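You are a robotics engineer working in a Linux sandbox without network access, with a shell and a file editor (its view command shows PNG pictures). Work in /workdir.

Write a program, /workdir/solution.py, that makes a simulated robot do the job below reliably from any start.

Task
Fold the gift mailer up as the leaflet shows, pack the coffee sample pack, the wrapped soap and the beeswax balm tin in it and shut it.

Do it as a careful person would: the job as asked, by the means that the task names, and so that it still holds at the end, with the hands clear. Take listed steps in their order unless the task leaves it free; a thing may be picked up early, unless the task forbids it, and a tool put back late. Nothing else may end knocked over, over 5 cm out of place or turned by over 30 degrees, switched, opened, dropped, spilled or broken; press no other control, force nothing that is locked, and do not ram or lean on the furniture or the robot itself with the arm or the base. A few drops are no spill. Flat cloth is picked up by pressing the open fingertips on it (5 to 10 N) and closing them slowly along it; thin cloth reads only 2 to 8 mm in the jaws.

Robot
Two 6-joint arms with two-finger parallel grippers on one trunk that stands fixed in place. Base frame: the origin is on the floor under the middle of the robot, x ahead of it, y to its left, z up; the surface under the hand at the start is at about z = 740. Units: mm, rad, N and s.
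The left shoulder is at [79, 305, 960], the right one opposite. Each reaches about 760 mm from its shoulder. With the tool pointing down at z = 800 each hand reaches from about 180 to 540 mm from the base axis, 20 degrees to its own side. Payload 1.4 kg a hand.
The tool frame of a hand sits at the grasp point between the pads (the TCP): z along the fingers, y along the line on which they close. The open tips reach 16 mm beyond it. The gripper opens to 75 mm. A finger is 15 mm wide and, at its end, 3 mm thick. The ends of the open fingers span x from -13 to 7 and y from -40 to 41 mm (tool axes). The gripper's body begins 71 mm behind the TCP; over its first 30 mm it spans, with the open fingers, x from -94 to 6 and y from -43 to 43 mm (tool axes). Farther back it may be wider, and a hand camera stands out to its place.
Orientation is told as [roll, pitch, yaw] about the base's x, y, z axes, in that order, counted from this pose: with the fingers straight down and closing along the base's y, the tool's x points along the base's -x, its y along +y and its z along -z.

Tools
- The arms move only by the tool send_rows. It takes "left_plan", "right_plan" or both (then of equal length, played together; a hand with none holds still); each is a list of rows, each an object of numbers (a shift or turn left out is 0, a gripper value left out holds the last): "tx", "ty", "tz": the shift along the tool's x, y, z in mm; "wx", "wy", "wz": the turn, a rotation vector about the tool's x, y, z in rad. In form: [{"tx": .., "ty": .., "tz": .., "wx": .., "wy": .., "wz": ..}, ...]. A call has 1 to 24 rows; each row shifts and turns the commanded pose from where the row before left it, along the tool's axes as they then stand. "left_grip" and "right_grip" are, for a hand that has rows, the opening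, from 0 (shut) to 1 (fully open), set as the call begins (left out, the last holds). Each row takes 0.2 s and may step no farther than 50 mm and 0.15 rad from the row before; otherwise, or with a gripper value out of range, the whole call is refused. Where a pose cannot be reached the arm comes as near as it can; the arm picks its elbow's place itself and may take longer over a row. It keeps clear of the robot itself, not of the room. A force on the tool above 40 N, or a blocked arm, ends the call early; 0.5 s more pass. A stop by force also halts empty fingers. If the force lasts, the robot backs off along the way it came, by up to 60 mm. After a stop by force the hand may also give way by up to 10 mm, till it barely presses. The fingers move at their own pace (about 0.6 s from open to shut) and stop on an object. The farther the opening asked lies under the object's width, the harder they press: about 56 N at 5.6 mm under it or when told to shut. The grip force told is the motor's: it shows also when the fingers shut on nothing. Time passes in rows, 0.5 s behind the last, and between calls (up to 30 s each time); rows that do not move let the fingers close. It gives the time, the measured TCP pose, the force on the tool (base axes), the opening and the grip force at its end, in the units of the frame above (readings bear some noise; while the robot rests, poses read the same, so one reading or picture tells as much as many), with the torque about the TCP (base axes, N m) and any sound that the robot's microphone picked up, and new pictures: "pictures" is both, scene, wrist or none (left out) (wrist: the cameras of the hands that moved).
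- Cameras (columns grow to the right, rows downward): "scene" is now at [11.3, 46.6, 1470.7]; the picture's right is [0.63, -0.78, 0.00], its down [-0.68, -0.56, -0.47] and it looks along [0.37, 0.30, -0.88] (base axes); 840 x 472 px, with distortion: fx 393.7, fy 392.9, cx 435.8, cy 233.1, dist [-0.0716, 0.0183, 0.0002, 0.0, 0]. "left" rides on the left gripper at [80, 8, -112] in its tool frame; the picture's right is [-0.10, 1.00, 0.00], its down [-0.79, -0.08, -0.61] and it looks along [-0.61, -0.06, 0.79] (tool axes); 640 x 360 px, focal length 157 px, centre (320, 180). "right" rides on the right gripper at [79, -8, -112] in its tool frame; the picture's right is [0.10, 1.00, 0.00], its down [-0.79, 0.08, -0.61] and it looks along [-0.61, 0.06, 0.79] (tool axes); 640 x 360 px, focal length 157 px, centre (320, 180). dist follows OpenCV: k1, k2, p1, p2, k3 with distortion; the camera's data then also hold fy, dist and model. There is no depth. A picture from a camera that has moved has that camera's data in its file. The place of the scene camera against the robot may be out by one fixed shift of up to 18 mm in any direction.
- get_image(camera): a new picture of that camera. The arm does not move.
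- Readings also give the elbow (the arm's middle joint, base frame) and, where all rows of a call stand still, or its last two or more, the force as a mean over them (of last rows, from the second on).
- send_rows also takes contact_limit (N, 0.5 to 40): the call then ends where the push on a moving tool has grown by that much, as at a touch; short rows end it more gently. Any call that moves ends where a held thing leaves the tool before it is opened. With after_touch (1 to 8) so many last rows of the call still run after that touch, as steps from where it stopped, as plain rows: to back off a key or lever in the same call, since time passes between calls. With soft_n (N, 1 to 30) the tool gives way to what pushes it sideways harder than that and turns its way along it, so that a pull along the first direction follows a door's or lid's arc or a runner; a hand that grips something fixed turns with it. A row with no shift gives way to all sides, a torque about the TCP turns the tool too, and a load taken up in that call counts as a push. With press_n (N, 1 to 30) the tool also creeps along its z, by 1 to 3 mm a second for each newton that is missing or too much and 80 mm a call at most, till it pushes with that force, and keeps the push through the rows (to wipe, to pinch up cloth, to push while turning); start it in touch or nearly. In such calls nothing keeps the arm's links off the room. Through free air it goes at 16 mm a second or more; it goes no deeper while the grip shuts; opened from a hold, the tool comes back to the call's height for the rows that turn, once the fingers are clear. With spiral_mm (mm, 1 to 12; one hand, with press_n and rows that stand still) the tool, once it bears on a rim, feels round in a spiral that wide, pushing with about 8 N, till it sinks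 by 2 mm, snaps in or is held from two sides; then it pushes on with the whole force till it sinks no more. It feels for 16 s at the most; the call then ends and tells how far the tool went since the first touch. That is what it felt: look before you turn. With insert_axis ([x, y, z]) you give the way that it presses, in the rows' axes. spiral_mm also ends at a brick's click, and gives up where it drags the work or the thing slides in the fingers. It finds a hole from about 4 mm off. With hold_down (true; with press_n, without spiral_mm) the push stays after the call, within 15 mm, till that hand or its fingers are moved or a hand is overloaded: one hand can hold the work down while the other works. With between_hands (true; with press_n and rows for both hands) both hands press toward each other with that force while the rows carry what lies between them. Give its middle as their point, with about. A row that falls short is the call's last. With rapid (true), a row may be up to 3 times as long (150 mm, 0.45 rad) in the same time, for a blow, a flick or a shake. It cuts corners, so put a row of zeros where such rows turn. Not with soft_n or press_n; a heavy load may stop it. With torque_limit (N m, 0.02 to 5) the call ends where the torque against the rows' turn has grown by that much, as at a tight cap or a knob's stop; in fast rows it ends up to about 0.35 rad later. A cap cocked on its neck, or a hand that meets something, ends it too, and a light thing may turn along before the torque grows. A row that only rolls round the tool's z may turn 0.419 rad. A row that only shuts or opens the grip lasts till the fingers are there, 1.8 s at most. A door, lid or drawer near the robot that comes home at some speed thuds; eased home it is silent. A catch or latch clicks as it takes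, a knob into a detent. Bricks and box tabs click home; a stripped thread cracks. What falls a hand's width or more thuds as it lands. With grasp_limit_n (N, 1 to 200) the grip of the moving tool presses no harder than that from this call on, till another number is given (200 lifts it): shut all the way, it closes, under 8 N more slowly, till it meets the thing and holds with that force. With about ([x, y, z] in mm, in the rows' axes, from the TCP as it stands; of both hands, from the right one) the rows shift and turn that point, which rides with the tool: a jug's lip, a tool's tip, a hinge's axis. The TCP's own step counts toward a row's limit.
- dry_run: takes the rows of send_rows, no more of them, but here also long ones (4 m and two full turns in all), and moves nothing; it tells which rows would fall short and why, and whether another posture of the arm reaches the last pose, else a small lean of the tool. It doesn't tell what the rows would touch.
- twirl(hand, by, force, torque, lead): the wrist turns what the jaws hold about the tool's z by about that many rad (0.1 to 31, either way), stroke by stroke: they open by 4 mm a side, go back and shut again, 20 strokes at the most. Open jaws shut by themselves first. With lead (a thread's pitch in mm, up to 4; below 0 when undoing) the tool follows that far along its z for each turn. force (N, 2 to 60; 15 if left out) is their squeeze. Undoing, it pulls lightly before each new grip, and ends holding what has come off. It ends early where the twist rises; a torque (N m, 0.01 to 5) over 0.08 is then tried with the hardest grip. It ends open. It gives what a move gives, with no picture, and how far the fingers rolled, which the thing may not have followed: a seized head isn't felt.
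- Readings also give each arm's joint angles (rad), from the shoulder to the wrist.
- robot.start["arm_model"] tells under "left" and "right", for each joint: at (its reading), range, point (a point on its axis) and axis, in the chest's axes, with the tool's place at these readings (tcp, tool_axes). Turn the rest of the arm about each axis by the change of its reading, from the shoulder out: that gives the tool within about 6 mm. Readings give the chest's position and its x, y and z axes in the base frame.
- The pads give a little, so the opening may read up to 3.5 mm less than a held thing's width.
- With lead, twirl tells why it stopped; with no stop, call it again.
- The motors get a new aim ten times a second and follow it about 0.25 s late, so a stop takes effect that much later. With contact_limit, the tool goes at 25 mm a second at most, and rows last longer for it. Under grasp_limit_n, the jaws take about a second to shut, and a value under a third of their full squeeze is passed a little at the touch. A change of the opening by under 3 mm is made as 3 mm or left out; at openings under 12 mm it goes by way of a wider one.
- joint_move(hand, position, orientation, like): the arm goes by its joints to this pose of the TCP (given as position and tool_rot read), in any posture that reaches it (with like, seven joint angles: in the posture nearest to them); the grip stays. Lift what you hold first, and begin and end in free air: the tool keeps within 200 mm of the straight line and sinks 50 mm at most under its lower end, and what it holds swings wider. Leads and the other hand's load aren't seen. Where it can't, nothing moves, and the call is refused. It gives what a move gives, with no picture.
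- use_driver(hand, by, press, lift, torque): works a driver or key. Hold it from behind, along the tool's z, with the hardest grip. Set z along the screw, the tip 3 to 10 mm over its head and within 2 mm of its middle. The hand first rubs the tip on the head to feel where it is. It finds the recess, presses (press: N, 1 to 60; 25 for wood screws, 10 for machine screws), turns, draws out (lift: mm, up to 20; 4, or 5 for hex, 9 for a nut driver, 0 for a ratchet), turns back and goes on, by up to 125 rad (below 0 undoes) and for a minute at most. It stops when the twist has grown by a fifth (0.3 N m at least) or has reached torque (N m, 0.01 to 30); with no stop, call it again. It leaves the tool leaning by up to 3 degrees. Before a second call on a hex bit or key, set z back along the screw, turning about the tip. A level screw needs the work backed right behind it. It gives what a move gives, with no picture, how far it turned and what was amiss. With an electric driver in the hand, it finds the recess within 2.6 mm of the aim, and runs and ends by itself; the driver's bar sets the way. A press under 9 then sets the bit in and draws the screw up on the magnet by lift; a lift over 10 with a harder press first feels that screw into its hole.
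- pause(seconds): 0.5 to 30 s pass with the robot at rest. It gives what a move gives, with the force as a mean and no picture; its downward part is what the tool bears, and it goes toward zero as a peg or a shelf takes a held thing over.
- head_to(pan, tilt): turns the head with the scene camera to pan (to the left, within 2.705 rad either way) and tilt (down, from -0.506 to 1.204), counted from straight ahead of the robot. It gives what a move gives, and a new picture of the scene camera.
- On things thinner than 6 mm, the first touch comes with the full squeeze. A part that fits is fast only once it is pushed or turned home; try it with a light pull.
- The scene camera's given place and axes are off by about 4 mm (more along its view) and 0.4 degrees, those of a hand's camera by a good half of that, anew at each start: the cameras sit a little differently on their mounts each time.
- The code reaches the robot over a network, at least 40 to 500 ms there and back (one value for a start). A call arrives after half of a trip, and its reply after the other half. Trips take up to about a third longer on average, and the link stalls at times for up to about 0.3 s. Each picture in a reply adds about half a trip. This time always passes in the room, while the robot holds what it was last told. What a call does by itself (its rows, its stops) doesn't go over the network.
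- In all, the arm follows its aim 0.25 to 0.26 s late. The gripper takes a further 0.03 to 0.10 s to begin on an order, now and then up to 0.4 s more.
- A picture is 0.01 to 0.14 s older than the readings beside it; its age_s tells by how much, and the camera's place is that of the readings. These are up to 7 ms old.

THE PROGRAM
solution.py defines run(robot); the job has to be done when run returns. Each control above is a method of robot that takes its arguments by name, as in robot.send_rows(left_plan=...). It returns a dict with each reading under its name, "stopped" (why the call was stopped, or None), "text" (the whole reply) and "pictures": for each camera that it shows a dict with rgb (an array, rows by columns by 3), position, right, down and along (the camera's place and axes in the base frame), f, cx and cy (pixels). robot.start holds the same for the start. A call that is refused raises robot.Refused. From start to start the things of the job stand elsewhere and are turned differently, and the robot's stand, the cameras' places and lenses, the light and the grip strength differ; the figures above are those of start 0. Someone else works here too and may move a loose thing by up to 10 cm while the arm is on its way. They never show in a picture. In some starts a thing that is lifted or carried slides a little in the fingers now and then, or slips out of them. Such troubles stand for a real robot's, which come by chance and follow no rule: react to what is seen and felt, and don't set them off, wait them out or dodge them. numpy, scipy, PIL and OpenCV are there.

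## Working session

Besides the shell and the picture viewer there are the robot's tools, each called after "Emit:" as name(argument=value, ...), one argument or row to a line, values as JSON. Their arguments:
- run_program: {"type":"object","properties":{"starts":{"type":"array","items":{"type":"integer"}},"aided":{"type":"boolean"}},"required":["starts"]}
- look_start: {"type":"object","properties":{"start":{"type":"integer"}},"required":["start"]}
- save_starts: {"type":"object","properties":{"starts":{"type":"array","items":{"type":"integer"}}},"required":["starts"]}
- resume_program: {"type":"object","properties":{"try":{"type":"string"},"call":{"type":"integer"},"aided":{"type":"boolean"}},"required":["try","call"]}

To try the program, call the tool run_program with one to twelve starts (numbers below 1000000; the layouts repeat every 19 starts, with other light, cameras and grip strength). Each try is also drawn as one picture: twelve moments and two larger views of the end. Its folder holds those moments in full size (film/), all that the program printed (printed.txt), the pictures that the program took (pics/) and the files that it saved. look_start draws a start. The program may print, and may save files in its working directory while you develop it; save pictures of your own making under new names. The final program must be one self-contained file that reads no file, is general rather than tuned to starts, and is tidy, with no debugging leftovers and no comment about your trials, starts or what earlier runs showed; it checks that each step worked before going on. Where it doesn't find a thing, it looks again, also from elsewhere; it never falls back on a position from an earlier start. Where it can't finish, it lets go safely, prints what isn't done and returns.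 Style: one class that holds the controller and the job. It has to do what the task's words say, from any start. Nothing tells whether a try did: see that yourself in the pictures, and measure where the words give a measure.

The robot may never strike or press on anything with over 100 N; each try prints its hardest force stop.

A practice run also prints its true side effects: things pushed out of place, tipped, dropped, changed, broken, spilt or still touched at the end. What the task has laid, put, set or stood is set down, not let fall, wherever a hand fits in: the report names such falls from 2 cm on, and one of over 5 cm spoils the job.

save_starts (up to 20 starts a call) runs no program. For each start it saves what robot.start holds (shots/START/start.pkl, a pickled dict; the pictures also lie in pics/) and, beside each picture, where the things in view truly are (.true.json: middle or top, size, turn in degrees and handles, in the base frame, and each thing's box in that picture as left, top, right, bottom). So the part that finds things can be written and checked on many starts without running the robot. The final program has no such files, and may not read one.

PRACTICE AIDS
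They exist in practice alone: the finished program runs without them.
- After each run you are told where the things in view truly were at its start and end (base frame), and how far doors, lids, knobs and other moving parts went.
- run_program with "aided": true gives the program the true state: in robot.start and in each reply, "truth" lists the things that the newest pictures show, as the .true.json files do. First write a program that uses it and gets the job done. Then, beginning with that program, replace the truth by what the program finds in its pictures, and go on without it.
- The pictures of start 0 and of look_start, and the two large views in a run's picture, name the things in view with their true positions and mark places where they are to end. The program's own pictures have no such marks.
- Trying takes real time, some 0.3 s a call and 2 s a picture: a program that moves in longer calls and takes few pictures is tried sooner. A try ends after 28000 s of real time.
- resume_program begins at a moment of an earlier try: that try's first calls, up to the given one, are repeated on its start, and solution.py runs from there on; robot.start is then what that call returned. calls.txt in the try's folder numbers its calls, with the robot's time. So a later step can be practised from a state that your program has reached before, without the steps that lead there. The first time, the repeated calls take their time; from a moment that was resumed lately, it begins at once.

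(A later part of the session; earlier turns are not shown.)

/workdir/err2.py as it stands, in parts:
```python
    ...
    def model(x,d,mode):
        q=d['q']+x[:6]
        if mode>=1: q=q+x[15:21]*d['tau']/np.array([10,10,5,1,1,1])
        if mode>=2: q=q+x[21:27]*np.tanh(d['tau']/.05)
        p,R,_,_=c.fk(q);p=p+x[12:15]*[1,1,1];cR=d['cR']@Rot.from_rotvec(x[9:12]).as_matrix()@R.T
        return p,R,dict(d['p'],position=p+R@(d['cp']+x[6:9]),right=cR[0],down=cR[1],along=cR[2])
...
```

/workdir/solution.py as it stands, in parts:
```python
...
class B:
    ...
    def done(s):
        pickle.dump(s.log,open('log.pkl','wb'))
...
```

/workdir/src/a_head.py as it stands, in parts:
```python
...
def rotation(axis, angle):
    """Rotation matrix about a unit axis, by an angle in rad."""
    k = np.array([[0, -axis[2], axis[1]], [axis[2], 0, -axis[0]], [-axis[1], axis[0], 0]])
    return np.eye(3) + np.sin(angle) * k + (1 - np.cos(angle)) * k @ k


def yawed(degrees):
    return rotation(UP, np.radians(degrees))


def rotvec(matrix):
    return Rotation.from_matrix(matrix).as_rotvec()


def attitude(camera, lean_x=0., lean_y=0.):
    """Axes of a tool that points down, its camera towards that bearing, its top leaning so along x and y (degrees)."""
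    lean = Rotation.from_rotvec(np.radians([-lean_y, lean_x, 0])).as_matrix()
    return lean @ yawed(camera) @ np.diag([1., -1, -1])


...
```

```bash
cd /workdir && cat runs/022_start17/calls.txt | head -5 | cut -c1-200; cat > src/b_motion.py <<'E'


class Unfinished(Exception):
    """A step that could not be done."""


class MailerJob:
    """Drives the arms and does the job. Poses are those of a fingertip, in the frame of the mailer's base."""

    def __init__(self, robot):
        self.robot = robot
        self.reading = robot.start
        self.chain = {hand: self.read_chain(robot.start['arm_model'][hand]) for hand in HANDS}
        self.offset = {hand: np.zeros(6) for hand in HANDS}     # true joint angles less their readings
        self.aim = {hand: self.joints(hand) for hand in HANDS}  # commanded joint angles
        self.box = np.zeros(3)                                  # x, y and yaw (degrees) of the mailer
        self.angles = {name: 0. for name in PANELS if name != 'base'}

    # ---- Kinematics

    def read_chain(self, model):
        chest = vec(0, 0, self.reading['chest position'][2])
        axes = np.array(model['axis'], float)[JOINTS]
        u, _, v = np.linalg.svd(np.array(model['tool_axes']).T)
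        return dict(at=np.array(model['at'])[JOINTS], limits=np.array(model['range'])[JOINTS],
                    points=np.array(model['point'])[JOINTS] + chest, tcp=np.array(model['tcp']) + chest,
                    axes=axes / np.linalg.norm(axes, axis=1)[:, None], tool=u @ v)

    def forward(self, hand, q):
        """TCP, tool axes, and a point on and the direction of every joint axis."""
        chain = self.chain[hand]
        turn, shift, points, axes = np.eye(3), np.zeros(3), [], []
        for point, axis, change in zip(chain['points'], chain['axes'], q - chain['at']):
            points.append(turn @ point + shift)
            axes.append(turn @ axis)
            step = rotation(axis, change)
            turn, shift = turn @ step, shift + turn @ (point - step @ point)
        return turn @ chain['tcp'] + shift, turn @ chain['tool'], np.array(points), np.array(axes)

    def inverse(self, hand, tcp, tool, q=None):
        """Joint angles for a pose, and by how many mm they miss it."""
        limits = self.chain[hand]['limits']
        if q is None:
            _, _, points, axes = self.forward(hand, NEUTRAL)
            q = vec(np.arctan2(*(tcp - points[0])[1::-1]) * axes[0, 2], .6, 1.4, .9, 1.57, 0)
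        for _ in range(60):
            at, turn, points, axes = self.forward(hand, q)
            error = np.r_[tcp - at, 200 * rotvec(tool @ turn.T)]
            if np.linalg.norm(error) < .02:
                break
            jacobian = np.r_[np.cross(axes, at - points).T, 200 * axes.T]
            step = np.linalg.solve(jacobian.T @ jacobian + 25 * np.eye(6), jacobian.T @ error)
            q = np.clip(q + step * min(1, .4 / np.abs(step).max()), limits[:, 0] + .02, limits[:, 1] - .02)
        return q, np.linalg.norm(error)

    def joints(self, hand):
        """The joint readings, refined by the finer reading of the tool's pose."""
        tool = Rotation.from_euler('xyz', self.reading[hand + '_tool_rot']).as_matrix() @ np.diag([-1., 1, -1])
        seed = np.array(self.reading[hand + '_joint angles'])[JOINTS]
        return self.inverse(hand, np.array(self.reading[hand + '_position']), tool, seed)[0]

    def spheres(self, hand, q):
        origin, _, points, axes = self.forward(hand, NEUTRAL)
        turn, shift, centres = np.eye(3), np.zeros(3), np.zeros((len(SPHERES), 3))
        for link, (point, axis, change) in enumerate(zip(points, axes, q - NEUTRAL)):
            step = rotation(axis, change)
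            turn, shift = turn @ step, shift + turn @ (point - step @ point)
            mine = SPHERES[:, 0] == link
            centres[mine] = (origin + SPHERES[mine, 1:4]) @ turn.T + shift
        return centres

    def arm_gap(self, left, right):
        distance = np.linalg.norm(self.spheres('left', left)[:, None] - self.spheres('right', right), axis=2)
        return (distance - SPHERES[:, 4] - SPHERES[:, 4][:, None]).min()

    def to_world(self, point):
        return vec(*self.box[:2], TABLE) + np.asarray(point, float) @ yawed(self.box[2]).T

    def to_box(self, point):
        return (np.asarray(point, float) - vec(*self.box[:2], TABLE)) @ yawed(self.box[2])

    def tip(self, hand, pad=0.):
        """Where the fingertip truly is; pad is its distance from the middle, along the tool's y."""
        tcp, tool, _, _ = self.forward(hand, self.joints(hand) + self.offset[hand])
        return self.to_box(tcp + tool @ vec(0, pad, TIP))

    def force(self, hand):
        return np.array(self.reading[hand + '_force']) @ yawed(self.box[2])

    def solve(self, hand, point, tool, force=(0, 0, 0), pad=0.):
        """The command under which the soft arm has its fingertip at the point while it pushes with the force."""
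        tip, tool = self.to_world(point), yawed(self.box[2]) @ tool
        q, miss = self.inverse(hand, tip - tool @ vec(0, pad, TIP), tool)
        _, _, points, axes = self.forward(hand, q)
        torque = np.cross(axes, tip - points) @ (yawed(self.box[2]) @ vec(*force)) / 1000
        q = q - self.offset[hand] + torque / STIFFNESS
        limits = self.chain[hand]['limits']
        if miss > 2 or (q < limits[:, 0]).any() or (q > limits[:, 1]).any():
            raise Unfinished(f'the {hand} hand cannot reach {np.round(tip)}')
        return q

    # ---- Motion

    def play(self, paths, step=40., grips=None, **options):
        """Takes the hands together through lists of joint commands. Tells whether they got through."""
        rows = {hand: [] for hand in paths}
        for index in range(max(map(len, paths.values()))):
            goals = {hand: path[min(index, len(path) - 1)] for hand, path in paths.items()}
            count = max(self.rows_needed(hand, goal, step) for hand, goal in goals.items())
            for hand, goal in goals.items():
                poses = [self.forward(hand, q)[:2] for q in np.linspace(self.aim[hand], goal, count + 1)]
                for (here, tool), (there, next_tool) in zip(poses, poses[1:]):
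                    values = np.r_[tool.T @ (there - here), rotvec(tool.T @ next_tool)]
                    rows[hand].append(dict(zip(('tx', 'ty', 'tz', 'wx', 'wy', 'wz'), map(float, values))))
                self.aim[hand] = goal
        options.update({hand + '_grip': float(opening) / 75 for hand, opening in (grips or {}).items()})
        for first in range(0, max(map(len, rows.values())), 24):
            plans = {hand + '_plan': plan[first:first + 24] for hand, plan in rows.items()}
            self.reading = self.robot.send_rows(**plans, **options)
            if self.reading['stopped'] or 'out of reach' in self.reading['text']:
                for hand in HANDS if self.reading['stopped'] else paths:
                    self.aim[hand] = self.joints(hand)
                return False
        return True

    def rows_needed(self, hand, goal, step):
        poses = [self.forward(hand, q)[:2] for q in np.linspace(self.aim[hand], goal, 7)]
        need = max(max(np.linalg.norm(b[0] - a[0]) / step, np.linalg.norm(rotvec(a[1].T @ b[1])) / .14)
                   for a, b in zip(poses, poses[1:]))
        return max(1, int(np.ceil(6 * need)))

    def move(self, hand, *ways, pad=0., grip=None, **options):
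        """One hand goes through ways of (point, tool axes[, force]); grip is an opening in mm."""
        path = [self.solve(hand, *way, pad=pad) for way in ways]
        if not self.play({hand: path}, grips=None if grip is None else {hand: grip}, **options):
            raise Unfinished(f'the {hand} arm was stopped')

    def wait(self, seconds):
        self.reading = self.robot.pause(seconds=seconds)
E
cat > src/dev.py <<'E'

import pickle, base64
np.set_printoptions(precision=1, suppress=True, linewidth=200)
OFF17={'left':np.radians([.43,-1.3,1.55,-1.1,1.88,1.2]),'right':np.radians([-.18,.16,.74,-.93,.42,1.48])}
class Counter:
    def __init__(s,r,n=0): s.r=r;s.n=n;s.start=r.start;s.Refused=r.Refused;s.truth=r.start.get('truth',[]);s.log=[]
    def __getattr__(s,k):
        f=getattr(s.r,k)
        def g(**kw):
            d=f(**kw);s.n+=1;s.truth=d.get('truth',s.truth)
            x=[l for l in d['text'].split('\n') if not l.startswith(('t:','left_','right_','chest','head','stops so far')) and 'joints allow' not in l and 'picture' not in l and 'camera' not in l]
            if x and k!='get_image': print('!!',x)
            return d
        return g
def short(n): return ''.join(w[0] for w in n.split())
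class Dev(MailerJob):
    quiet=False
    def T(s): return {t['name'].replace('gift mailer ',''):t for t in s.robot.truth}
    def tstr(s):
        T=s.T();m=T.get('gift mailer')
        return (f"box {m['centre'][0]:.0f},{m['centre'][1]:.0f},{m['yaw']:.0f}"+(f" tilt {m['tilt']}" if m['tilt'] else '')+' ' if m else '')+' '.join(f"{short(n)}={T[n]['now']:.0f}" for n in PANELS if n in T and abs(T[n]['now'])>=1.5)
    def cheat(s):
        T=s.T();PV={n:PANELS[n][1] for n in('front wall','back wall','left outer wall','right outer wall') if n in T}
        A=np.array([(0,0)]+list(PV.values()),float);B=np.array([T['gift mailer']['centre'][:2]]+[T[n]['pivot'][:2] for n in PV],float)
        a=A-A.mean(0);c=B-B.mean(0)
        y=np.degrees(np.arctan2((a[:,0]*c[:,1]-a[:,1]*c[:,0]).sum(),(a*c).sum())) if len(A)>3 else T['gift mailer']['yaw']
        s.box=np.r_[B.mean(0)-yawed(y)[:2,:2]@A.mean(0),y]
        for n in s.angles:
            if n in T: s.angles[n]=T[n]['now']
    def move(s,hand,*ways,say=True,**kw):
        try: MailerJob.move(s,hand,*ways,**kw)
        finally:
            if say and not s.quiet: print(f"{s.robot.n} {hand[0]} to {np.array(ways[-1][0],float)} at {s.tip(hand,kw.get('pad',0))} F {s.force(hand).round()} op {s.reading[hand+'_opening']:.0f} gap {s.arm_gap(s.aim['left'],s.aim['right']):.0f}",s.tstr())
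    def pic(s,cam='scene',tag=''):
        d=s.robot.get_image(camera=cam);s.robot.log.append((tag,dict(s.reading,**d)));return d
    def check(s,name):
        st={k:v for k,v in s.__dict__.items() if k not in('robot','reading')}
        pickle.dump((s.robot.n,st),open(f'ck_{name}.pkl','wb'));print('checkpoint',name,s.robot.n,s.tstr())
def run(robot):
    if STATE:
        n,st=pickle.loads(base64.b64decode(STATE));j=Dev.__new__(Dev);j.__dict__.update(st);j.robot=Counter(robot,n);j.reading=robot.start
    else: j=Dev(Counter(robot))
    try: main(j)
    except Unfinished as e: print('UNFINISHED',e)
    finally: pickle.dump(j.robot.log,open('log.pkl','wb'))
E
cat > mk.py <<'E'
"""mk.py exp.py [run ckname] -> dev solution.py"""
import sys,glob,base64,pickle
s=''.join(open(f).read() for f in sorted(glob.glob('src/[a-y]_*.py')))+open('src/dev.py').read()
st=''
if len(sys.argv)>2:
    f=glob.glob(f'runs/{sys.argv[2]}*/ck_{sys.argv[3]}.pkl')[0];b=open(f,'rb').read();st=base64.b64encode(b).decode();print(f.split('/')[1],'call',pickle.loads(b)[0])
open('solution.py','w').write(s+f'STATE={st!r}\n'+open(sys.argv[1]).read())
E
mkdir -p x; cat > x/drag.py <<'E'
def homes(j):
    b=j.box.copy();j.box=vec(0,0,0)
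    j.play({'left':[j.solve('left',(300,420,240),attitude(200,-20,-8))],'right':[j.solve('right',(300,-330,240),attitude(180,-20,0))]});j.box=b
def drag(j,goal):
    j.cheat();d=goal[2]-j.box[2];cam=180-(j.box[2]+goal[2])/2-20
    R=attitude(cam);print('cam',cam)
    j.move('left',((0,10,60),R),((0,10,4),R),grip=60,step=25)
    j.move('left',((0,10,3),R,(0,0,-10)),step=10)
    b0=j.box.copy();path=[]
    for f in np.linspace(0,1,12)[1:]:
        j.box=b0+f*(np.array(goal)-b0);path.append(j.solve('left',(0,10,3),R,(0,0,-10)))
    j.play({'left':path},step=15);print(j.tip('left'),j.force('left'),j.tstr())
    j.move('left',((0,10,3),R),((0,10,80),R))
def main(j):
    j.offset=OFF17
    homes(j);j.pic()
    drag(j,(360,215,-81));drag(j,(360,215,0))
    homes(j);j.pic();j.cheat();j.check('A')
E
python mk.py x/drag.py
```

```text
1 2.7 s send_rows
2 4.6 s send_rows
3 6.4 s send_rows
4 7.8 s send_rows
5 9.8 s send_rows
```

Emit:
run_program(
  starts=[17],
  aided=true,
)

```text
start 17: the program ran to its end; ended at 25 s after 12 calls; force stops 0; side effects: none; picture: runs/023_start17/film.png
truly, at the start (base frame, mm): gift mailer middle [367.0, 133.0, 741.0], turned -81.0 degrees; coffee sample pack middle [437.0, -128.0, 756.0], turned -81.0 degrees; gift mailer inside top [371.0, 134.0, 743.0], turned -81.0 degrees; wrapped soap middle [351.0, -141.0, 756.0], turned -81.0 degrees; beeswax balm tin middle [279.0, -152.0, 756.0], turned -81.0 degrees; goods board middle [363.0, -139.0, 744.0], turned -81.0 degrees; gift mailer front wall middle [293.0, 122.0, 741.0], turned to 0.0 degrees (shut 90.0, open 0.0); gift mailer right inner wall middle [393.0, -39.0, 741.0], turned to 0.0 degrees (shut 90.0, open 0.0); gift mailer right front ear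 middle [310.0, 17.0, 741.0], turned to -0.0 degrees (shut 90.0, open 0.0); gift mailer right wall top middle [389.0, -10.0, 741.0], turned to -0.0 degrees (shut 90.0, open 0.0); gift mailer left front ear middle [278.0, 227.0, 741.0], turned to -0.0 degrees (shut 90.0, open 0.0); gift mailer right outer wall middle [384.0, 19.0, 741.0], turned to -0.0 degrees (shut 90.0, open 0.0); gift mailer left outer wall middle [349.0, 247.0, 741.0], turned to -0.0 degrees (shut 90.0, open 0.0); gift mailer left wall top middle [345.0, 276.0, 741.0], turned to -0.0 degrees (shut 90.0, open 0.0); gift mailer back wall middle [442.0, 144.0, 741.0], turned to -0.0 degrees (shut 90.0, open 0.0); gift mailer right back ear middle [456.0, 39.0, 741.0], turned to 0.0 degrees (shut 90.0, open 0.0)
truly, at the end (base frame, mm): gift mailer middle [357.0, 196.0, 741.0], turned -84.0 degrees; coffee sample pack middle [437.0, -128.0, 756.0], turned -81.0 degrees; gift mailer inside top [361.0, 197.0, 743.0], turned -84.0 degrees; wrapped soap middle [351.0, -141.0, 756.0], turned -81.0 degrees; beeswax balm tin middle [279.0, -152.0, 756.0], turned -81.0 degrees; gift mailer left inner wall middle [340.0, 369.0, 742.0], turned to -0.0 degrees (shut 90.0, open 0.0); gift mailer left wall top middle [342.0, 340.0, 742.0], turned to -0.0 degrees (shut 90.0, open 0.0); gift mailer left outer wall middle [345.0, 311.0, 742.0], turned to 0.0 degrees (shut 90.0, open 0.0); gift mailer left front ear middle [273.0, 294.0, 742.0], turned to 0.0 degrees (shut 90.0, open 0.0); gift mailer left back ear middle [420.0, 309.0, 742.0], turned to 0.0 degrees (shut 90.0, open 0.0); goods board middle [363.0, -139.0, 744.0], turned -81.0 degrees; yellow t-shirt middle [537.0, -385.0, 773.0], its own corners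 (two of the hem, then the upper outer ends) [[540.0, -451.0, 741.0], [542.0, -395.0, 741.0], [635.0, -357.0, 741.0], [459.0, -443.0, 746.0]], the middle of its top edge [543.0, -303.0, 742.0], 20% lying open; gift mailer left lid wing middle [496.0, 307.0, 742.0], turned to 0.0 degrees (shut 90.0, open 0.0); gift mailer front wall middle [282.0, 189.0, 742.0], turned to 0.0 degrees (shut 90.0, open 0.0); gift mailer back wall middle [432.0, 204.0, 742.0], turned to 0.0 degrees (shut 90.0, open 0.0); gift mailer lid middle [506.0, 211.0, 742.0], turned to 0.0 degrees (shut 90.0, open 0.0)
truly, parts that move: gift mailer front wall turns from 90 (shut) to 0 (open) degrees: 0 at the start, 0 to 0 on the way, 0 at the end; gift mailer right inner wall turns from 90 (shut) to 0 (open) degrees: 0 at the start, 0 to 0 on the way, 0 at the end; gift mailer right front ear turns from 90 (shut) to 0 (open) degrees: -0 at the start, -0 to -0 on the way, 0 at the end; gift mailer right wall top turns from 90 (shut) to 0 (open) degrees: -0 at the start, -0 to -0 on the way, 0 at the end; gift mailer left front ear turns from 90 (shut) to 0 (open) degrees: -0 at the start, -0 to -0 on the way, 0 at the end; gift mailer right outer wall turns from 90 (shut) to 0 (open) degrees: -0 at the start, -0 to 0.1 on the way, 0.1 at the end; gift mailer left outer wall turns from 90 (shut) to 0 (open) degrees: -0 at the start, -0 to -0 on the way, 0 at the end; gift mailer left wall top turns from 90 (shut) to 0 (open) degrees: -0 at the start, -0 to -0 on the way, -0 at the end
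cam 241.29600098137405
3 l to [ 0. 10.  4.] at [-0.1 11.4  5.2] F [ 0. -0.  2.] op 60 gap 348 box 367,133,-81 
4 l to [ 0. 10.  3.] at [-0.6 11.6  4.1] F [-0.  0. 12.] op 60 gap 355 box 367,133,-81 
[24.8 21.2  5.3] [ 5.6  0.2 10.3] box 367,178,-85 
6 l to [ 0. 10. 80.] at [ 3.5  7.8 76.8] F [-1. -1. -2.] op 60 gap 419 box 367,180,-85 
cam 202.58846025161344
7 l to [ 0. 10.  4.] at [ 1.1 10.8  6.4] F [-1. -1.  2.] op 60 gap 367 box 367,180,-85 
8 l to [ 0. 10.  3.] at [1.3 9.2 3.6] F [ 0.  3. 10.] op 60 gap 372 box 367,180,-85 
[37.  -2.   6.5] [ 5.8 -3.3  7.9] box 359,195,-84 
10 l to [ 0. 10. 80.] at [ 1.8  7.8 80.4] F [-2. -0. -2.] op 60 gap 457 box 357,196,-84 
checkpoint A 12 box 357,196,-84
```

```bash
cd /workdir && cat > x/common.py <<'E'
def homes(j):
    b=j.box.copy();j.box=vec(0,0,0)
    j.play({'left':[j.solve('left',(300,420,240),attitude(200,-20,-8))],'right':[j.solve('right',(300,-330,240),attitude(180,-20,0))]});j.box=b
def drag(j,goal,P=(115,0),R=None,N=7,hand='left',op=70):
    j.cheat();P=vec(*P,3)
    j.move(hand,(P+[0,0,70],R),(P+[0,0,2],R),grip=op,step=25,say=False)
    j.move(hand,(P,R,(0,0,-N)),step=10)
    b0=j.box.copy();path=[];g=np.array(goal,float)
    for f in np.linspace(0,1,12):
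        j.box=b0+(f+.01)*(g-b0);w=j.to_world(P);j.box=b0+f*(g-b0);v=j.to_box(w)-P;v*=.45*N/np.linalg.norm(v)
        path.append(j.solve(hand,P,R,(v[0],v[1],-N)))
    j.play({hand:path},step=15);print(j.tip(hand),j.force(hand),j.tstr())
    j.move(hand,(P,R,(0,0,-N/2)),(P+[0,0,3],R),(P+[0,0,80],R),step=20)
E
cat > x/drag.py <<'E'
def main(j):
    j.offset=OFF17
    homes(j);j.pic()
    drag(j,(360,215,-81),R=attitude(180,-10));drag(j,(360,215,0),R=attitude(180,-10))
    homes(j);j.pic();j.cheat();j.check('A')
E
sed -i "s|+open(sys.argv\[1\]).read())|+open('x/common.py').read()+open(sys.argv[1]).read())|" mk.py; python mk.py x/drag.py
```

```text
(no output)
```

Emit:
run_program(
  starts=[17],
  aided=true,
)

```text
start 17: the program ran to its end; ended at 31 s after 13 calls; force stops 0; side effects: none; picture: runs/024_start17/film.png
truly, at the start (base frame, mm): gift mailer middle [367.0, 133.0, 741.0], turned -81.0 degrees; coffee sample pack middle [437.0, -128.0, 756.0], turned -81.0 degrees; gift mailer inside top [371.0, 134.0, 743.0], turned -81.0 degrees; wrapped soap middle [351.0, -141.0, 756.0], turned -81.0 degrees; beeswax balm tin middle [279.0, -152.0, 756.0], turned -81.0 degrees; goods board middle [363.0, -139.0, 744.0], turned -81.0 degrees; gift mailer front wall middle [293.0, 122.0, 741.0], turned to 0.0 degrees (shut 90.0, open 0.0); gift mailer right inner wall middle [393.0, -39.0, 741.0], turned to 0.0 degrees (shut 90.0, open 0.0); gift mailer right front ear middle [310.0, 17.0, 741.0], turned to -0.0 degrees (shut 90.0, open 0.0); gift mailer right wall top middle [389.0, -10.0, 741.0], turned to -0.0 degrees (shut 90.0, open 0.0); gift mailer left front ear middle [278.0, 227.0, 741.0], turned to -0.0 degrees (shut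 90.0, open 0.0); gift mailer right outer wall middle [384.0, 19.0, 741.0], turned to -0.0 degrees (shut 90.0, open 0.0); gift mailer left outer wall middle [349.0, 247.0, 741.0], turned to -0.0 degrees (shut 90.0, open 0.0); gift mailer left wall top middle [345.0, 276.0, 741.0], turned to -0.0 degrees (shut 90.0, open 0.0); gift mailer back wall middle [442.0, 144.0, 741.0], turned to -0.0 degrees (shut 90.0, open 0.0); gift mailer right back ear middle [456.0, 39.0, 741.0], turned to 0.0 degrees (shut 90.0, open 0.0)
truly, at the end (base frame, mm): gift mailer middle [377.0, 230.0, 742.0], turned -53.0 degrees; coffee sample pack middle [437.0, -128.0, 756.0], turned -81.0 degrees; gift mailer inside top [380.0, 233.0, 743.0], turned -53.0 degrees; wrapped soap middle [351.0, -141.0, 756.0], turned -81.0 degrees; beeswax balm tin middle [279.0, -152.0, 756.0], turned -81.0 degrees; gift mailer left inner wall middle [271.0, 368.0, 742.0], turned to 0.0 degrees (shut 90.0, open 0.0); gift mailer left wall top middle [289.0, 345.0, 742.0], turned to 0.0 degrees (shut 90.0, open 0.0); gift mailer left back ear middle [371.0, 359.0, 742.0], turned to 0.0 degrees (shut 90.0, open 0.0); gift mailer left outer wall middle [307.0, 322.0, 742.0], turned to 0.0 degrees (shut 90.0, open 0.0); gift mailer left lid wing middle [437.0, 397.0, 742.0], turned to 0.0 degrees (shut 90.0, open 0.0); gift mailer left front ear middle [253.0, 269.0, 742.0], turned to 0.0 degrees (shut 90.0, open 0.0); gift mailer back wall middle [437.0, 276.0, 742.0], turned to -0.0 degrees (shut 90.0, open 0.0); goods board middle [363.0, -139.0, 744.0], turned -81.0 degrees; gift mailer lid middle [495.0, 321.0, 742.0], turned to 0.0 degrees (shut 90.0, open 0.0); yellow t-shirt middle [537.0, -385.0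, 773.0], its own corners (two of the hem, then the upper outer ends) [[540.0, -451.0, 741.0], [542.0, -395.0, 741.0], [635.0, -357.0, 741.0], [459.0, -443.0, 746.0]], the middle of its top edge [543.0, -303.0, 742.0], 20% lying open; gift mailer front wall middle [317.0, 185.0, 742.0], turned to 0.0 degrees (shut 90.0, open 0.0)
truly, parts that move: gift mailer front wall turns from 90 (shut) to 0 (open) degrees: 0 at the start, 0 to 0 on the way, 0 at the end; gift mailer right inner wall turns from 90 (shut) to 0 (open) degrees: 0 at the start, 0 to 0 on the way, 0 at the end; gift mailer right front ear turns from 90 (shut) to 0 (open) degrees: -0 at the start, -0 to -0 on the way, 0 at the end; gift mailer right wall top turns from 90 (shut) to 0 (open) degrees: -0 at the start, -0 to 0.1 on the way, 0.1 at the end; gift mailer left front ear turns from 90 (shut) to 0 (open) degrees: -0 at the start, -0 to -0 on the way, 0 at the end; gift mailer right outer wall turns from 90 (shut) to 0 (open) degrees: -0 at the start, -0 to -0 on the way, -0 at the end; gift mailer left outer wall turns from 90 (shut) to 0 (open) degrees: -0 at the start, -0 to -0 on the way, 0 at the end; gift mailer left wall top turns from 90 (shut) to 0 (open) degrees: -0 at the start, -0 to -0 on the way, 0 at the end
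5 l to [115.   0.   3.] at [114.    2.    6.3] F [-0.  1.  9.] op 70 gap 245 box 367,133,-81 
[122.3   0.2   5.3] [ 5.6  0.9 10.6] box 367,187,-86 
7 l to [115.   0.  83.] at [114.2  -4.6  78.5] F [ 1.  1. -2.] op 70 gap 296 box 367,188,-86 
9 l to [115.   0.   3.] at [113.1  -2.5   5.4] F [-0. -1.  8.] op 70 gap 291 box 367,188,-86 
[115.2  -0.2   5.6] [ 5.7 -5.   6.8] box 377,230,-53 
11 l to [115.   0.  83.] at [112.4   0.3  78.7] F [-2. -0. -2.] op 70 gap 448 box 377,230,-53 
checkpoint A 13 box 377,230,-53
```

```bash
cd /workdir; ls; cat src/a_head.py
```

```text
L.py
cam.py
dv.py
e1.py
e10.py
e2.py
e3.py
e4.py
e5.py
e6.py
e7.py
e8.py
e9.py
err.py
err2.py
fit0.py
fitguard.py
fr.py
fr2.py
geo.py
guard.npy
guard_data.pkl
kin.py
lay.py
lib0.py
lib1.py
mk.py
mont.py
pics
plot.py
runs
shots
show.py
solution.py
src
start0
t1.py
v
x
"""Folds the gift mailer, packs the three goods and shuts the lid."""
import cv2
import numpy as np
from scipy.spatial.transform import Rotation

HANDS = ('left', 'right')
JOINTS = [0, 1, 3, 4, 5, 6]                          # the readings' third joint is a dummy
STIFFNESS = np.array([80., 80, 80, 10, 10, 10])      # N m per rad
TABLE = 740.
CARD = 2.7
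TIP = 16.
UP = np.array([0., 0, 1])

# The blank, in its own frame: x to the right, y towards the lid, z up from the table.
# name: (parent, point on the crease, crease axis, outline)
EAR = [(85.3, 100), (105, 98.5), (130.3, 83.2), (130.3, 55.8), (126, 51.8), (85.3, 51.8)]
WING = [(77.5, 105), (88, 107), (97, 112.5), (106, 122.5), (114, 133.5), (122, 146), (122, 174.8), (77.5, 190.7)]
PANELS = {
    'base': (None, (0, 0), (1, 0), [(-88.2, -49), (88.2, -49), (88.2, 49), (-88.2, 49)]),
    'front wall': ('base', (0, -49), (-1, 0), [(85.3, -49), (85.3, -101.7), (10.3, -101.7), (7.2, -94.5), (0, -91.5),
                                               (-7.2, -94.5), (-10.3, -101.7), (-85.3, -101.7), (-85.3, -49)]),
    'back wall': ('base', (0, 49), (1, 0), [(85.3, 49), (85.3, 101.9), (-85.3, 101.9), (-85.3, 49)]),
    'lid': ('back wall', (0, 101.9), (1, 0), [(78, 101.9), (78, 196.8), (-78, 196.8), (-78, 101.9)]),
    'tuck flap': ('lid', (0, 196.8), (1, 0), [(73, 196.8), (73, 227), (70, 235), (63, 241), (54, 243.7), (-54, 243.7),
                                              (-63, 241), (-70, 235), (-73, 227), (-73, 196.8)]),
}
for _side, _s in (('left', -1), ('right', 1)):
    for _name, _parent, _x, _outline in (
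            ('front ear', 'front wall', 85, [(x, -y) for x, y in EAR]),
            ('back ear', 'back wall', 85, EAR),
            ('lid wing', 'lid', 77.5, WING),
            ('outer wall', 'base', 88.2, [(88.2, -49.8), (141.4, -49.8), (141.4, 49.8), (88.2, 49.8)]),
            ('wall top', _side + ' outer wall', 141.4, [(141.4, -45.8), (148.1, -45.5), (148.1, 45.5), (141.4, 45.8)]),
            ('inner wall', _side + ' wall top', 148.1, [(148.1, -45.5), (200, -43.2), (200, 43.2), (148.1, 45.5)])):
        PANELS[_side + ' ' + _name] = (_parent, (_s * _x, 0), (0, -_s), [(_s * x, y) for x, y in _outline])

# Spheres (link, x, y, z, radius) round the arm in its neutral posture, from the TCP, for keeping the arms apart.
NEUTRAL = np.array([0, 0, np.pi / 2, np.pi / 2, np.pi / 2, 0])
SPHERES = np.array([
    [5, -91, 0, 123, 8], [5, -42, -1, 122, 4], [5, 44, 0, 156, 34], [5, 12, 47, 2, 6], [5, 21, 47, 27, 3],
    [5, -1, 59, 59, 7], [5, 59, 67, 59, 3], [5, 88, 57, 57, 9], [5, -1, 30, 94, 2], [5, 93, 15, 96, 5],
    [5, 10, -36, -18, 7], [5, -9, -33, 9, 5], [5, 9, -65, 61, 4], [5, 37, -47, 50, 5], [5, 86, -59, 60, 9],
    [5, 6, -40, 88, 2], [5, 89, -23, 74, 8], [4, 85, -1, 164, 30], [3, 115, -1, 161, 32], [3, 113, -1, 183, 33],
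    [3, 53, -1, 224, 48], [2, 57, 23, 247, 26], [2, 41, -1, 236, 45], [2, -14, -6, 225, 28], [2, -64, 4, 234, 29],
    [2, -153, -3, 240, 26]], float)


def vec(*v):
    return np.array(v, float)


def rotation(axis, angle):
    """Rotation matrix about a unit axis, by an angle in rad."""
    k = np.array([[0, -axis[2], axis[1]], [axis[2], 0, -axis[0]], [-axis[1], axis[0], 0]])
    return np.eye(3) + np.sin(angle) * k + (1 - np.cos(angle)) * k @ k


def yawed(degrees):
    return rotation(UP, np.radians(degrees))


def rotvec(matrix):
    return Rotation.from_matrix(matrix).as_rotvec()


def attitude(camera, lean_x=0., lean_y=0.):
    """Axes of a tool that points down, its camera towards that bearing, its top leaning so along x and y (degrees)."""
    lean = Rotation.from_rotvec(np.radians([-lean_y, lean_x, 0])).as_matrix()
    return lean @ yawed(camera) @ np.diag([1., -1, -1])


def panel_frames(angles):
    """Rotation and shift that take each panel from the flat blank to where these crease angles put it."""
    frames = {'base': (np.eye(3), np.zeros(3))}
    for name, (parent, point, axis, _) in PANELS.items():
        if parent:
            turn, shift = frames[parent]
            pivot = vec(*point, CARD / 2)
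            fold = rotation(vec(*axis, 0), np.radians(angles.get(name, 0.)))
            frames[name] = turn @ fold, shift + turn @ (pivot - fold @ pivot)
    return frames
```

```bash
cd /workdir; cat src/b_motion.py; cat src/dev.py; cat x/common.py; cat x/drag.py; cat mk.py
```

```text
class Unfinished(Exception):
    """A step that could not be done."""


class MailerJob:
    """Drives the arms and does the job. Poses are those of a fingertip, in the frame of the mailer's base."""

    def __init__(self, robot):
        self.robot = robot
        self.reading = robot.start
        self.chain = {hand: self.read_chain(robot.start['arm_model'][hand]) for hand in HANDS}
        self.offset = {hand: np.zeros(6) for hand in HANDS}     # true joint angles less their readings
        self.aim = {hand: self.joints(hand) for hand in HANDS}  # commanded joint angles
        self.box = np.zeros(3)                                  # x, y and yaw (degrees) of the mailer
        self.angles = {name: 0. for name in PANELS if name != 'base'}

    # ---- Kinematics

    def read_chain(self, model):
        chest = vec(0, 0, self.reading['chest position'][2])
        axes = np.array(model['axis'], float)[JOINTS]
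        u, _, v = np.linalg.svd(np.array(model['tool_axes']).T)
        return dict(at=np.array(model['at'])[JOINTS], limits=np.array(model['range'])[JOINTS],
                    points=np.array(model['point'])[JOINTS] + chest, tcp=np.array(model['tcp']) + chest,
                    axes=axes / np.linalg.norm(axes, axis=1)[:, None], tool=u @ v)

    def forward(self, hand, q):
        """TCP, tool axes, and a point on and the direction of every joint axis."""
        chain = self.chain[hand]
        turn, shift, points, axes = np.eye(3), np.zeros(3), [], []
        for point, axis, change in zip(chain['points'], chain['axes'], q - chain['at']):
            points.append(turn @ point + shift)
            axes.append(turn @ axis)
            step = rotation(axis, change)
            turn, shift = turn @ step, shift + turn @ (point - step @ point)
        return turn @ chain['tcp'] + shift, turn @ chain['tool'], np.array(points), np.array(axes)

    def inverse(self, hand, tcp, tool, q=None):
        """Joint angles for a pose, and by how many mm they miss it."""
        limits = self.chain[hand]['limits']
        if q is None:
            _, _, points, axes = self.forward(hand, NEUTRAL)
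            q = vec(np.arctan2(*(tcp - points[0])[1::-1]) * axes[0, 2], .6, 1.4, .9, 1.57, 0)
        for _ in range(60):
            at, turn, points, axes = self.forward(hand, q)
            error = np.r_[tcp - at, 200 * rotvec(tool @ turn.T)]
            if np.linalg.norm(error) < .02:
                break
            jacobian = np.r_[np.cross(axes, at - points).T, 200 * axes.T]
            step = np.linalg.solve(jacobian.T @ jacobian + 25 * np.eye(6), jacobian.T @ error)
            q = np.clip(q + step * min(1, .4 / np.abs(step).max()), limits[:, 0] + .02, limits[:, 1] - .02)
        return q, np.linalg.norm(error)

    def joints(self, hand):
        """The joint readings, refined by the finer reading of the tool's pose."""
        tool = Rotation.from_euler('xyz', self.reading[hand + '_tool_rot']).as_matrix() @ np.diag([-1., 1, -1])
        seed = np.array(self.reading[hand + '_joint angles'])[JOINTS]
        return self.inverse(hand, np.array(self.reading[hand + '_position']), tool, seed)[0]

    def spheres(self, hand, q):
        origin, _, points, axes = self.forward(hand, NEUTRAL)
        turn, shift, centres = np.eye(3), np.zeros(3), np.zeros((len(SPHERES), 3))
        for link, (point, axis, change) in enumerate(zip(points, axes, q - NEUTRAL)):
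            step = rotation(axis, change)
            turn, shift = turn @ step, shift + turn @ (point - step @ point)
            mine = SPHERES[:, 0] == link
            centres[mine] = (origin + SPHERES[mine, 1:4]) @ turn.T + shift
        return centres

    def arm_gap(self, left, right):
        distance = np.linalg.norm(self.spheres('left', left)[:, None] - self.spheres('right', right), axis=2)
        return (distance - SPHERES[:, 4] - SPHERES[:, 4][:, None]).min()

    def to_world(self, point):
        return vec(*self.box[:2], TABLE) + np.asarray(point, float) @ yawed(self.box[2]).T

    def to_box(self, point):
        return (np.asarray(point, float) - vec(*self.box[:2], TABLE)) @ yawed(self.box[2])

    def tip(self, hand, pad=0.):
        """Where the fingertip truly is; pad is its distance from the middle, along the tool's y."""
        tcp, tool, _, _ = self.forward(hand, self.joints(hand) + self.offset[hand])
        return self.to_box(tcp + tool @ vec(0, pad, TIP))

    def force(self, hand):
        return np.array(self.reading[hand + '_force']) @ yawed(self.box[2])

    def solve(self, hand, point, tool, force=(0, 0, 0), pad=0.):
        """The command under which the soft arm has its fingertip at the point while it pushes with the force."""
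        tip, tool = self.to_world(point), yawed(self.box[2]) @ tool
        q, miss = self.inverse(hand, tip - tool @ vec(0, pad, TIP), tool)
        _, _, points, axes = self.forward(hand, q)
        torque = np.cross(axes, tip - points) @ (yawed(self.box[2]) @ vec(*force)) / 1000
        q = q - self.offset[hand] + torque / STIFFNESS
        limits = self.chain[hand]['limits']
        if miss > 2 or (q < limits[:, 0]).any() or (q > limits[:, 1]).any():
            raise Unfinished(f'the {hand} hand cannot reach {np.round(tip)}')
        return q

    # ---- Motion

    def play(self, paths, step=40., grips=None, **options):
        """Takes the hands together through lists of joint commands. Tells whether they got through."""
        rows = {hand: [] for hand in paths}
        for index in range(max(map(len, paths.values()))):
            goals = {hand: path[min(index, len(path) - 1)] for hand, path in paths.items()}
            count = max(self.rows_needed(hand, goal, step) for hand, goal in goals.items())
            for hand, goal in goals.items():
                poses = [self.forward(hand, q)[:2] for q in np.linspace(self.aim[hand], goal, count + 1)]
                for (here, tool), (there, next_tool) in zip(poses, poses[1:]):
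                    values = np.r_[tool.T @ (there - here), rotvec(tool.T @ next_tool)]
                    rows[hand].append(dict(zip(('tx', 'ty', 'tz', 'wx', 'wy', 'wz'), map(float, values))))
                self.aim[hand] = goal
        options.update({hand + '_grip': float(opening) / 75 for hand, opening in (grips or {}).items()})
        for first in range(0, max(map(len, rows.values())), 24):
            plans = {hand + '_plan': plan[first:first + 24] for hand, plan in rows.items()}
            self.reading = self.robot.send_rows(**plans, **options)
            if self.reading['stopped'] or 'out of reach' in self.reading['text']:
                for hand in HANDS if self.reading['stopped'] else paths:
                    self.aim[hand] = self.joints(hand)
                return False
        return True

    def rows_needed(self, hand, goal, step):
        poses = [self.forward(hand, q)[:2] for q in np.linspace(self.aim[hand], goal, 7)]
        need = max(max(np.linalg.norm(b[0] - a[0]) / step, np.linalg.norm(rotvec(a[1].T @ b[1])) / .14)
                   for a, b in zip(poses, poses[1:]))
        return max(1, int(np.ceil(6 * need)))

    def move(self, hand, *ways, pad=0., grip=None, **options):
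        """One hand goes through ways of (point, tool axes[, force]); grip is an opening in mm."""
        path = [self.solve(hand, *way, pad=pad) for way in ways]
        if not self.play({hand: path}, grips=None if grip is None else {hand: grip}, **options):
            raise Unfinished(f'the {hand} arm was stopped')

    def wait(self, seconds):
        self.reading = self.robot.pause(seconds=seconds)

import pickle, base64
np.set_printoptions(precision=1, suppress=True, linewidth=200)
OFF17={'left':np.radians([.43,-1.3,1.55,-1.1,1.88,1.2]),'right':np.radians([-.18,.16,.74,-.93,.42,1.48])}
class Counter:
    def __init__(s,r,n=0): s.r=r;s.n=n;s.start=r.start;s.Refused=r.Refused;s.truth=r.start.get('truth',[]);s.log=[]
    def __getattr__(s,k):
        f=getattr(s.r,k)
        def g(**kw):
            d=f(**kw);s.n+=1;s.truth=d.get('truth',s.truth)
            x=[l for l in d['text'].split('\n') if not l.startswith(('t:','left_','right_','chest','head','stops so far')) and 'joints allow' not in l and 'picture' not in l and 'camera' not in l]
            if x and k!='get_image': print('!!',x)
            return d
        return g
def short(n): return ''.join(w[0] for w in n.split())
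class Dev(MailerJob):
    quiet=False
    def T(s): return {t['name'].replace('gift mailer ',''):t for t in s.robot.truth}
    def tstr(s):
        T=s.T();m=T.get('gift mailer')
        return (f"box {m['centre'][0]:.0f},{m['centre'][1]:.0f},{m['yaw']:.0f}"+(f" tilt {m['tilt']}" if m['tilt'] else '')+' ' if m else '')+' '.join(f"{short(n)}={T[n]['now']:.0f}" for n in PANELS if n in T and abs(T[n]['now'])>=1.5)
    def cheat(s):
        T=s.T();PV={n:PANELS[n][1] for n in('front wall','back wall','left outer wall','right outer wall') if n in T}
        A=np.array([(0,0)]+list(PV.values()),float);B=np.array([T['gift mailer']['centre'][:2]]+[T[n]['pivot'][:2] for n in PV],float)
        a=A-A.mean(0);c=B-B.mean(0)
        y=np.degrees(np.arctan2((a[:,0]*c[:,1]-a[:,1]*c[:,0]).sum(),(a*c).sum())) if len(A)>3 else T['gift mailer']['yaw']
        s.box=np.r_[B.mean(0)-yawed(y)[:2,:2]@A.mean(0),y]
        for n in s.angles:
            if n in T: s.angles[n]=T[n]['now']
    def move(s,hand,*ways,say=True,**kw):
        try: MailerJob.move(s,hand,*ways,**kw)
        finally:
            if say and not s.quiet: print(f"{s.robot.n} {hand[0]} to {np.array(ways[-1][0],float)} at {s.tip(hand,kw.get('pad',0))} F {s.force(hand).round()} op {s.reading[hand+'_opening']:.0f} gap {s.arm_gap(s.aim['left'],s.aim['right']):.0f}",s.tstr())
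    def pic(s,cam='scene',tag=''):
        d=s.robot.get_image(camera=cam);s.robot.log.append((tag,dict(s.reading,**d)));return d
    def check(s,name):
        st={k:v for k,v in s.__dict__.items() if k not in('robot','reading')}
        pickle.dump((s.robot.n,st),open(f'ck_{name}.pkl','wb'));print('checkpoint',name,s.robot.n,s.tstr())
def run(robot):
    if STATE:
        n,st=pickle.loads(base64.b64decode(STATE));j=Dev.__new__(Dev);j.__dict__.update(st);j.robot=Counter(robot,n);j.reading=robot.start
    else: j=Dev(Counter(robot))
    try: main(j)
    except Unfinished as e: print('UNFINISHED',e)
    finally: pickle.dump(j.robot.log,open('log.pkl','wb'))
def homes(j):
    b=j.box.copy();j.box=vec(0,0,0)
    j.play({'left':[j.solve('left',(300,420,240),attitude(200,-20,-8))],'right':[j.solve('right',(300,-330,240),attitude(180,-20,0))]});j.box=b
def drag(j,goal,P=(115,0),R=None,N=7,hand='left',op=70):
    j.cheat();P=vec(*P,3)
    j.move(hand,(P+[0,0,70],R),(P+[0,0,2],R),grip=op,step=25,say=False)
    j.move(hand,(P,R,(0,0,-N)),step=10)
    b0=j.box.copy();path=[];g=np.array(goal,float)
    for f in np.linspace(0,1,12):
        j.box=b0+(f+.01)*(g-b0);w=j.to_world(P);j.box=b0+f*(g-b0);v=j.to_box(w)-P;v*=.45*N/np.linalg.norm(v)
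        path.append(j.solve(hand,P,R,(v[0],v[1],-N)))
    j.play({hand:path},step=15);print(j.tip(hand),j.force(hand),j.tstr())
    j.move(hand,(P,R,(0,0,-N/2)),(P+[0,0,3],R),(P+[0,0,80],R),step=20)
def main(j):
    j.offset=OFF17
    homes(j);j.pic()
    drag(j,(360,215,-81),R=attitude(180,-10));drag(j,(360,215,0),R=attitude(180,-10))
    homes(j);j.pic();j.cheat();j.check('A')
"""mk.py exp.py [run ckname] -> dev solution.py"""
import sys,glob,base64,pickle
s=''.join(open(f).read() for f in sorted(glob.glob('src/[a-y]_*.py')))+open('src/dev.py').read()
st=''
if len(sys.argv)>2:
    f=glob.glob(f'runs/{sys.argv[2]}*/ck_{sys.argv[3]}.pkl')[0];b=open(f,'rb').read();st=base64.b64encode(b).decode();print(f.split('/')[1],'call',pickle.loads(b)[0])
open('solution.py','w').write(s+f'STATE={st!r}\n'+open('x/common.py').read()+open(sys.argv[1]).read())
```

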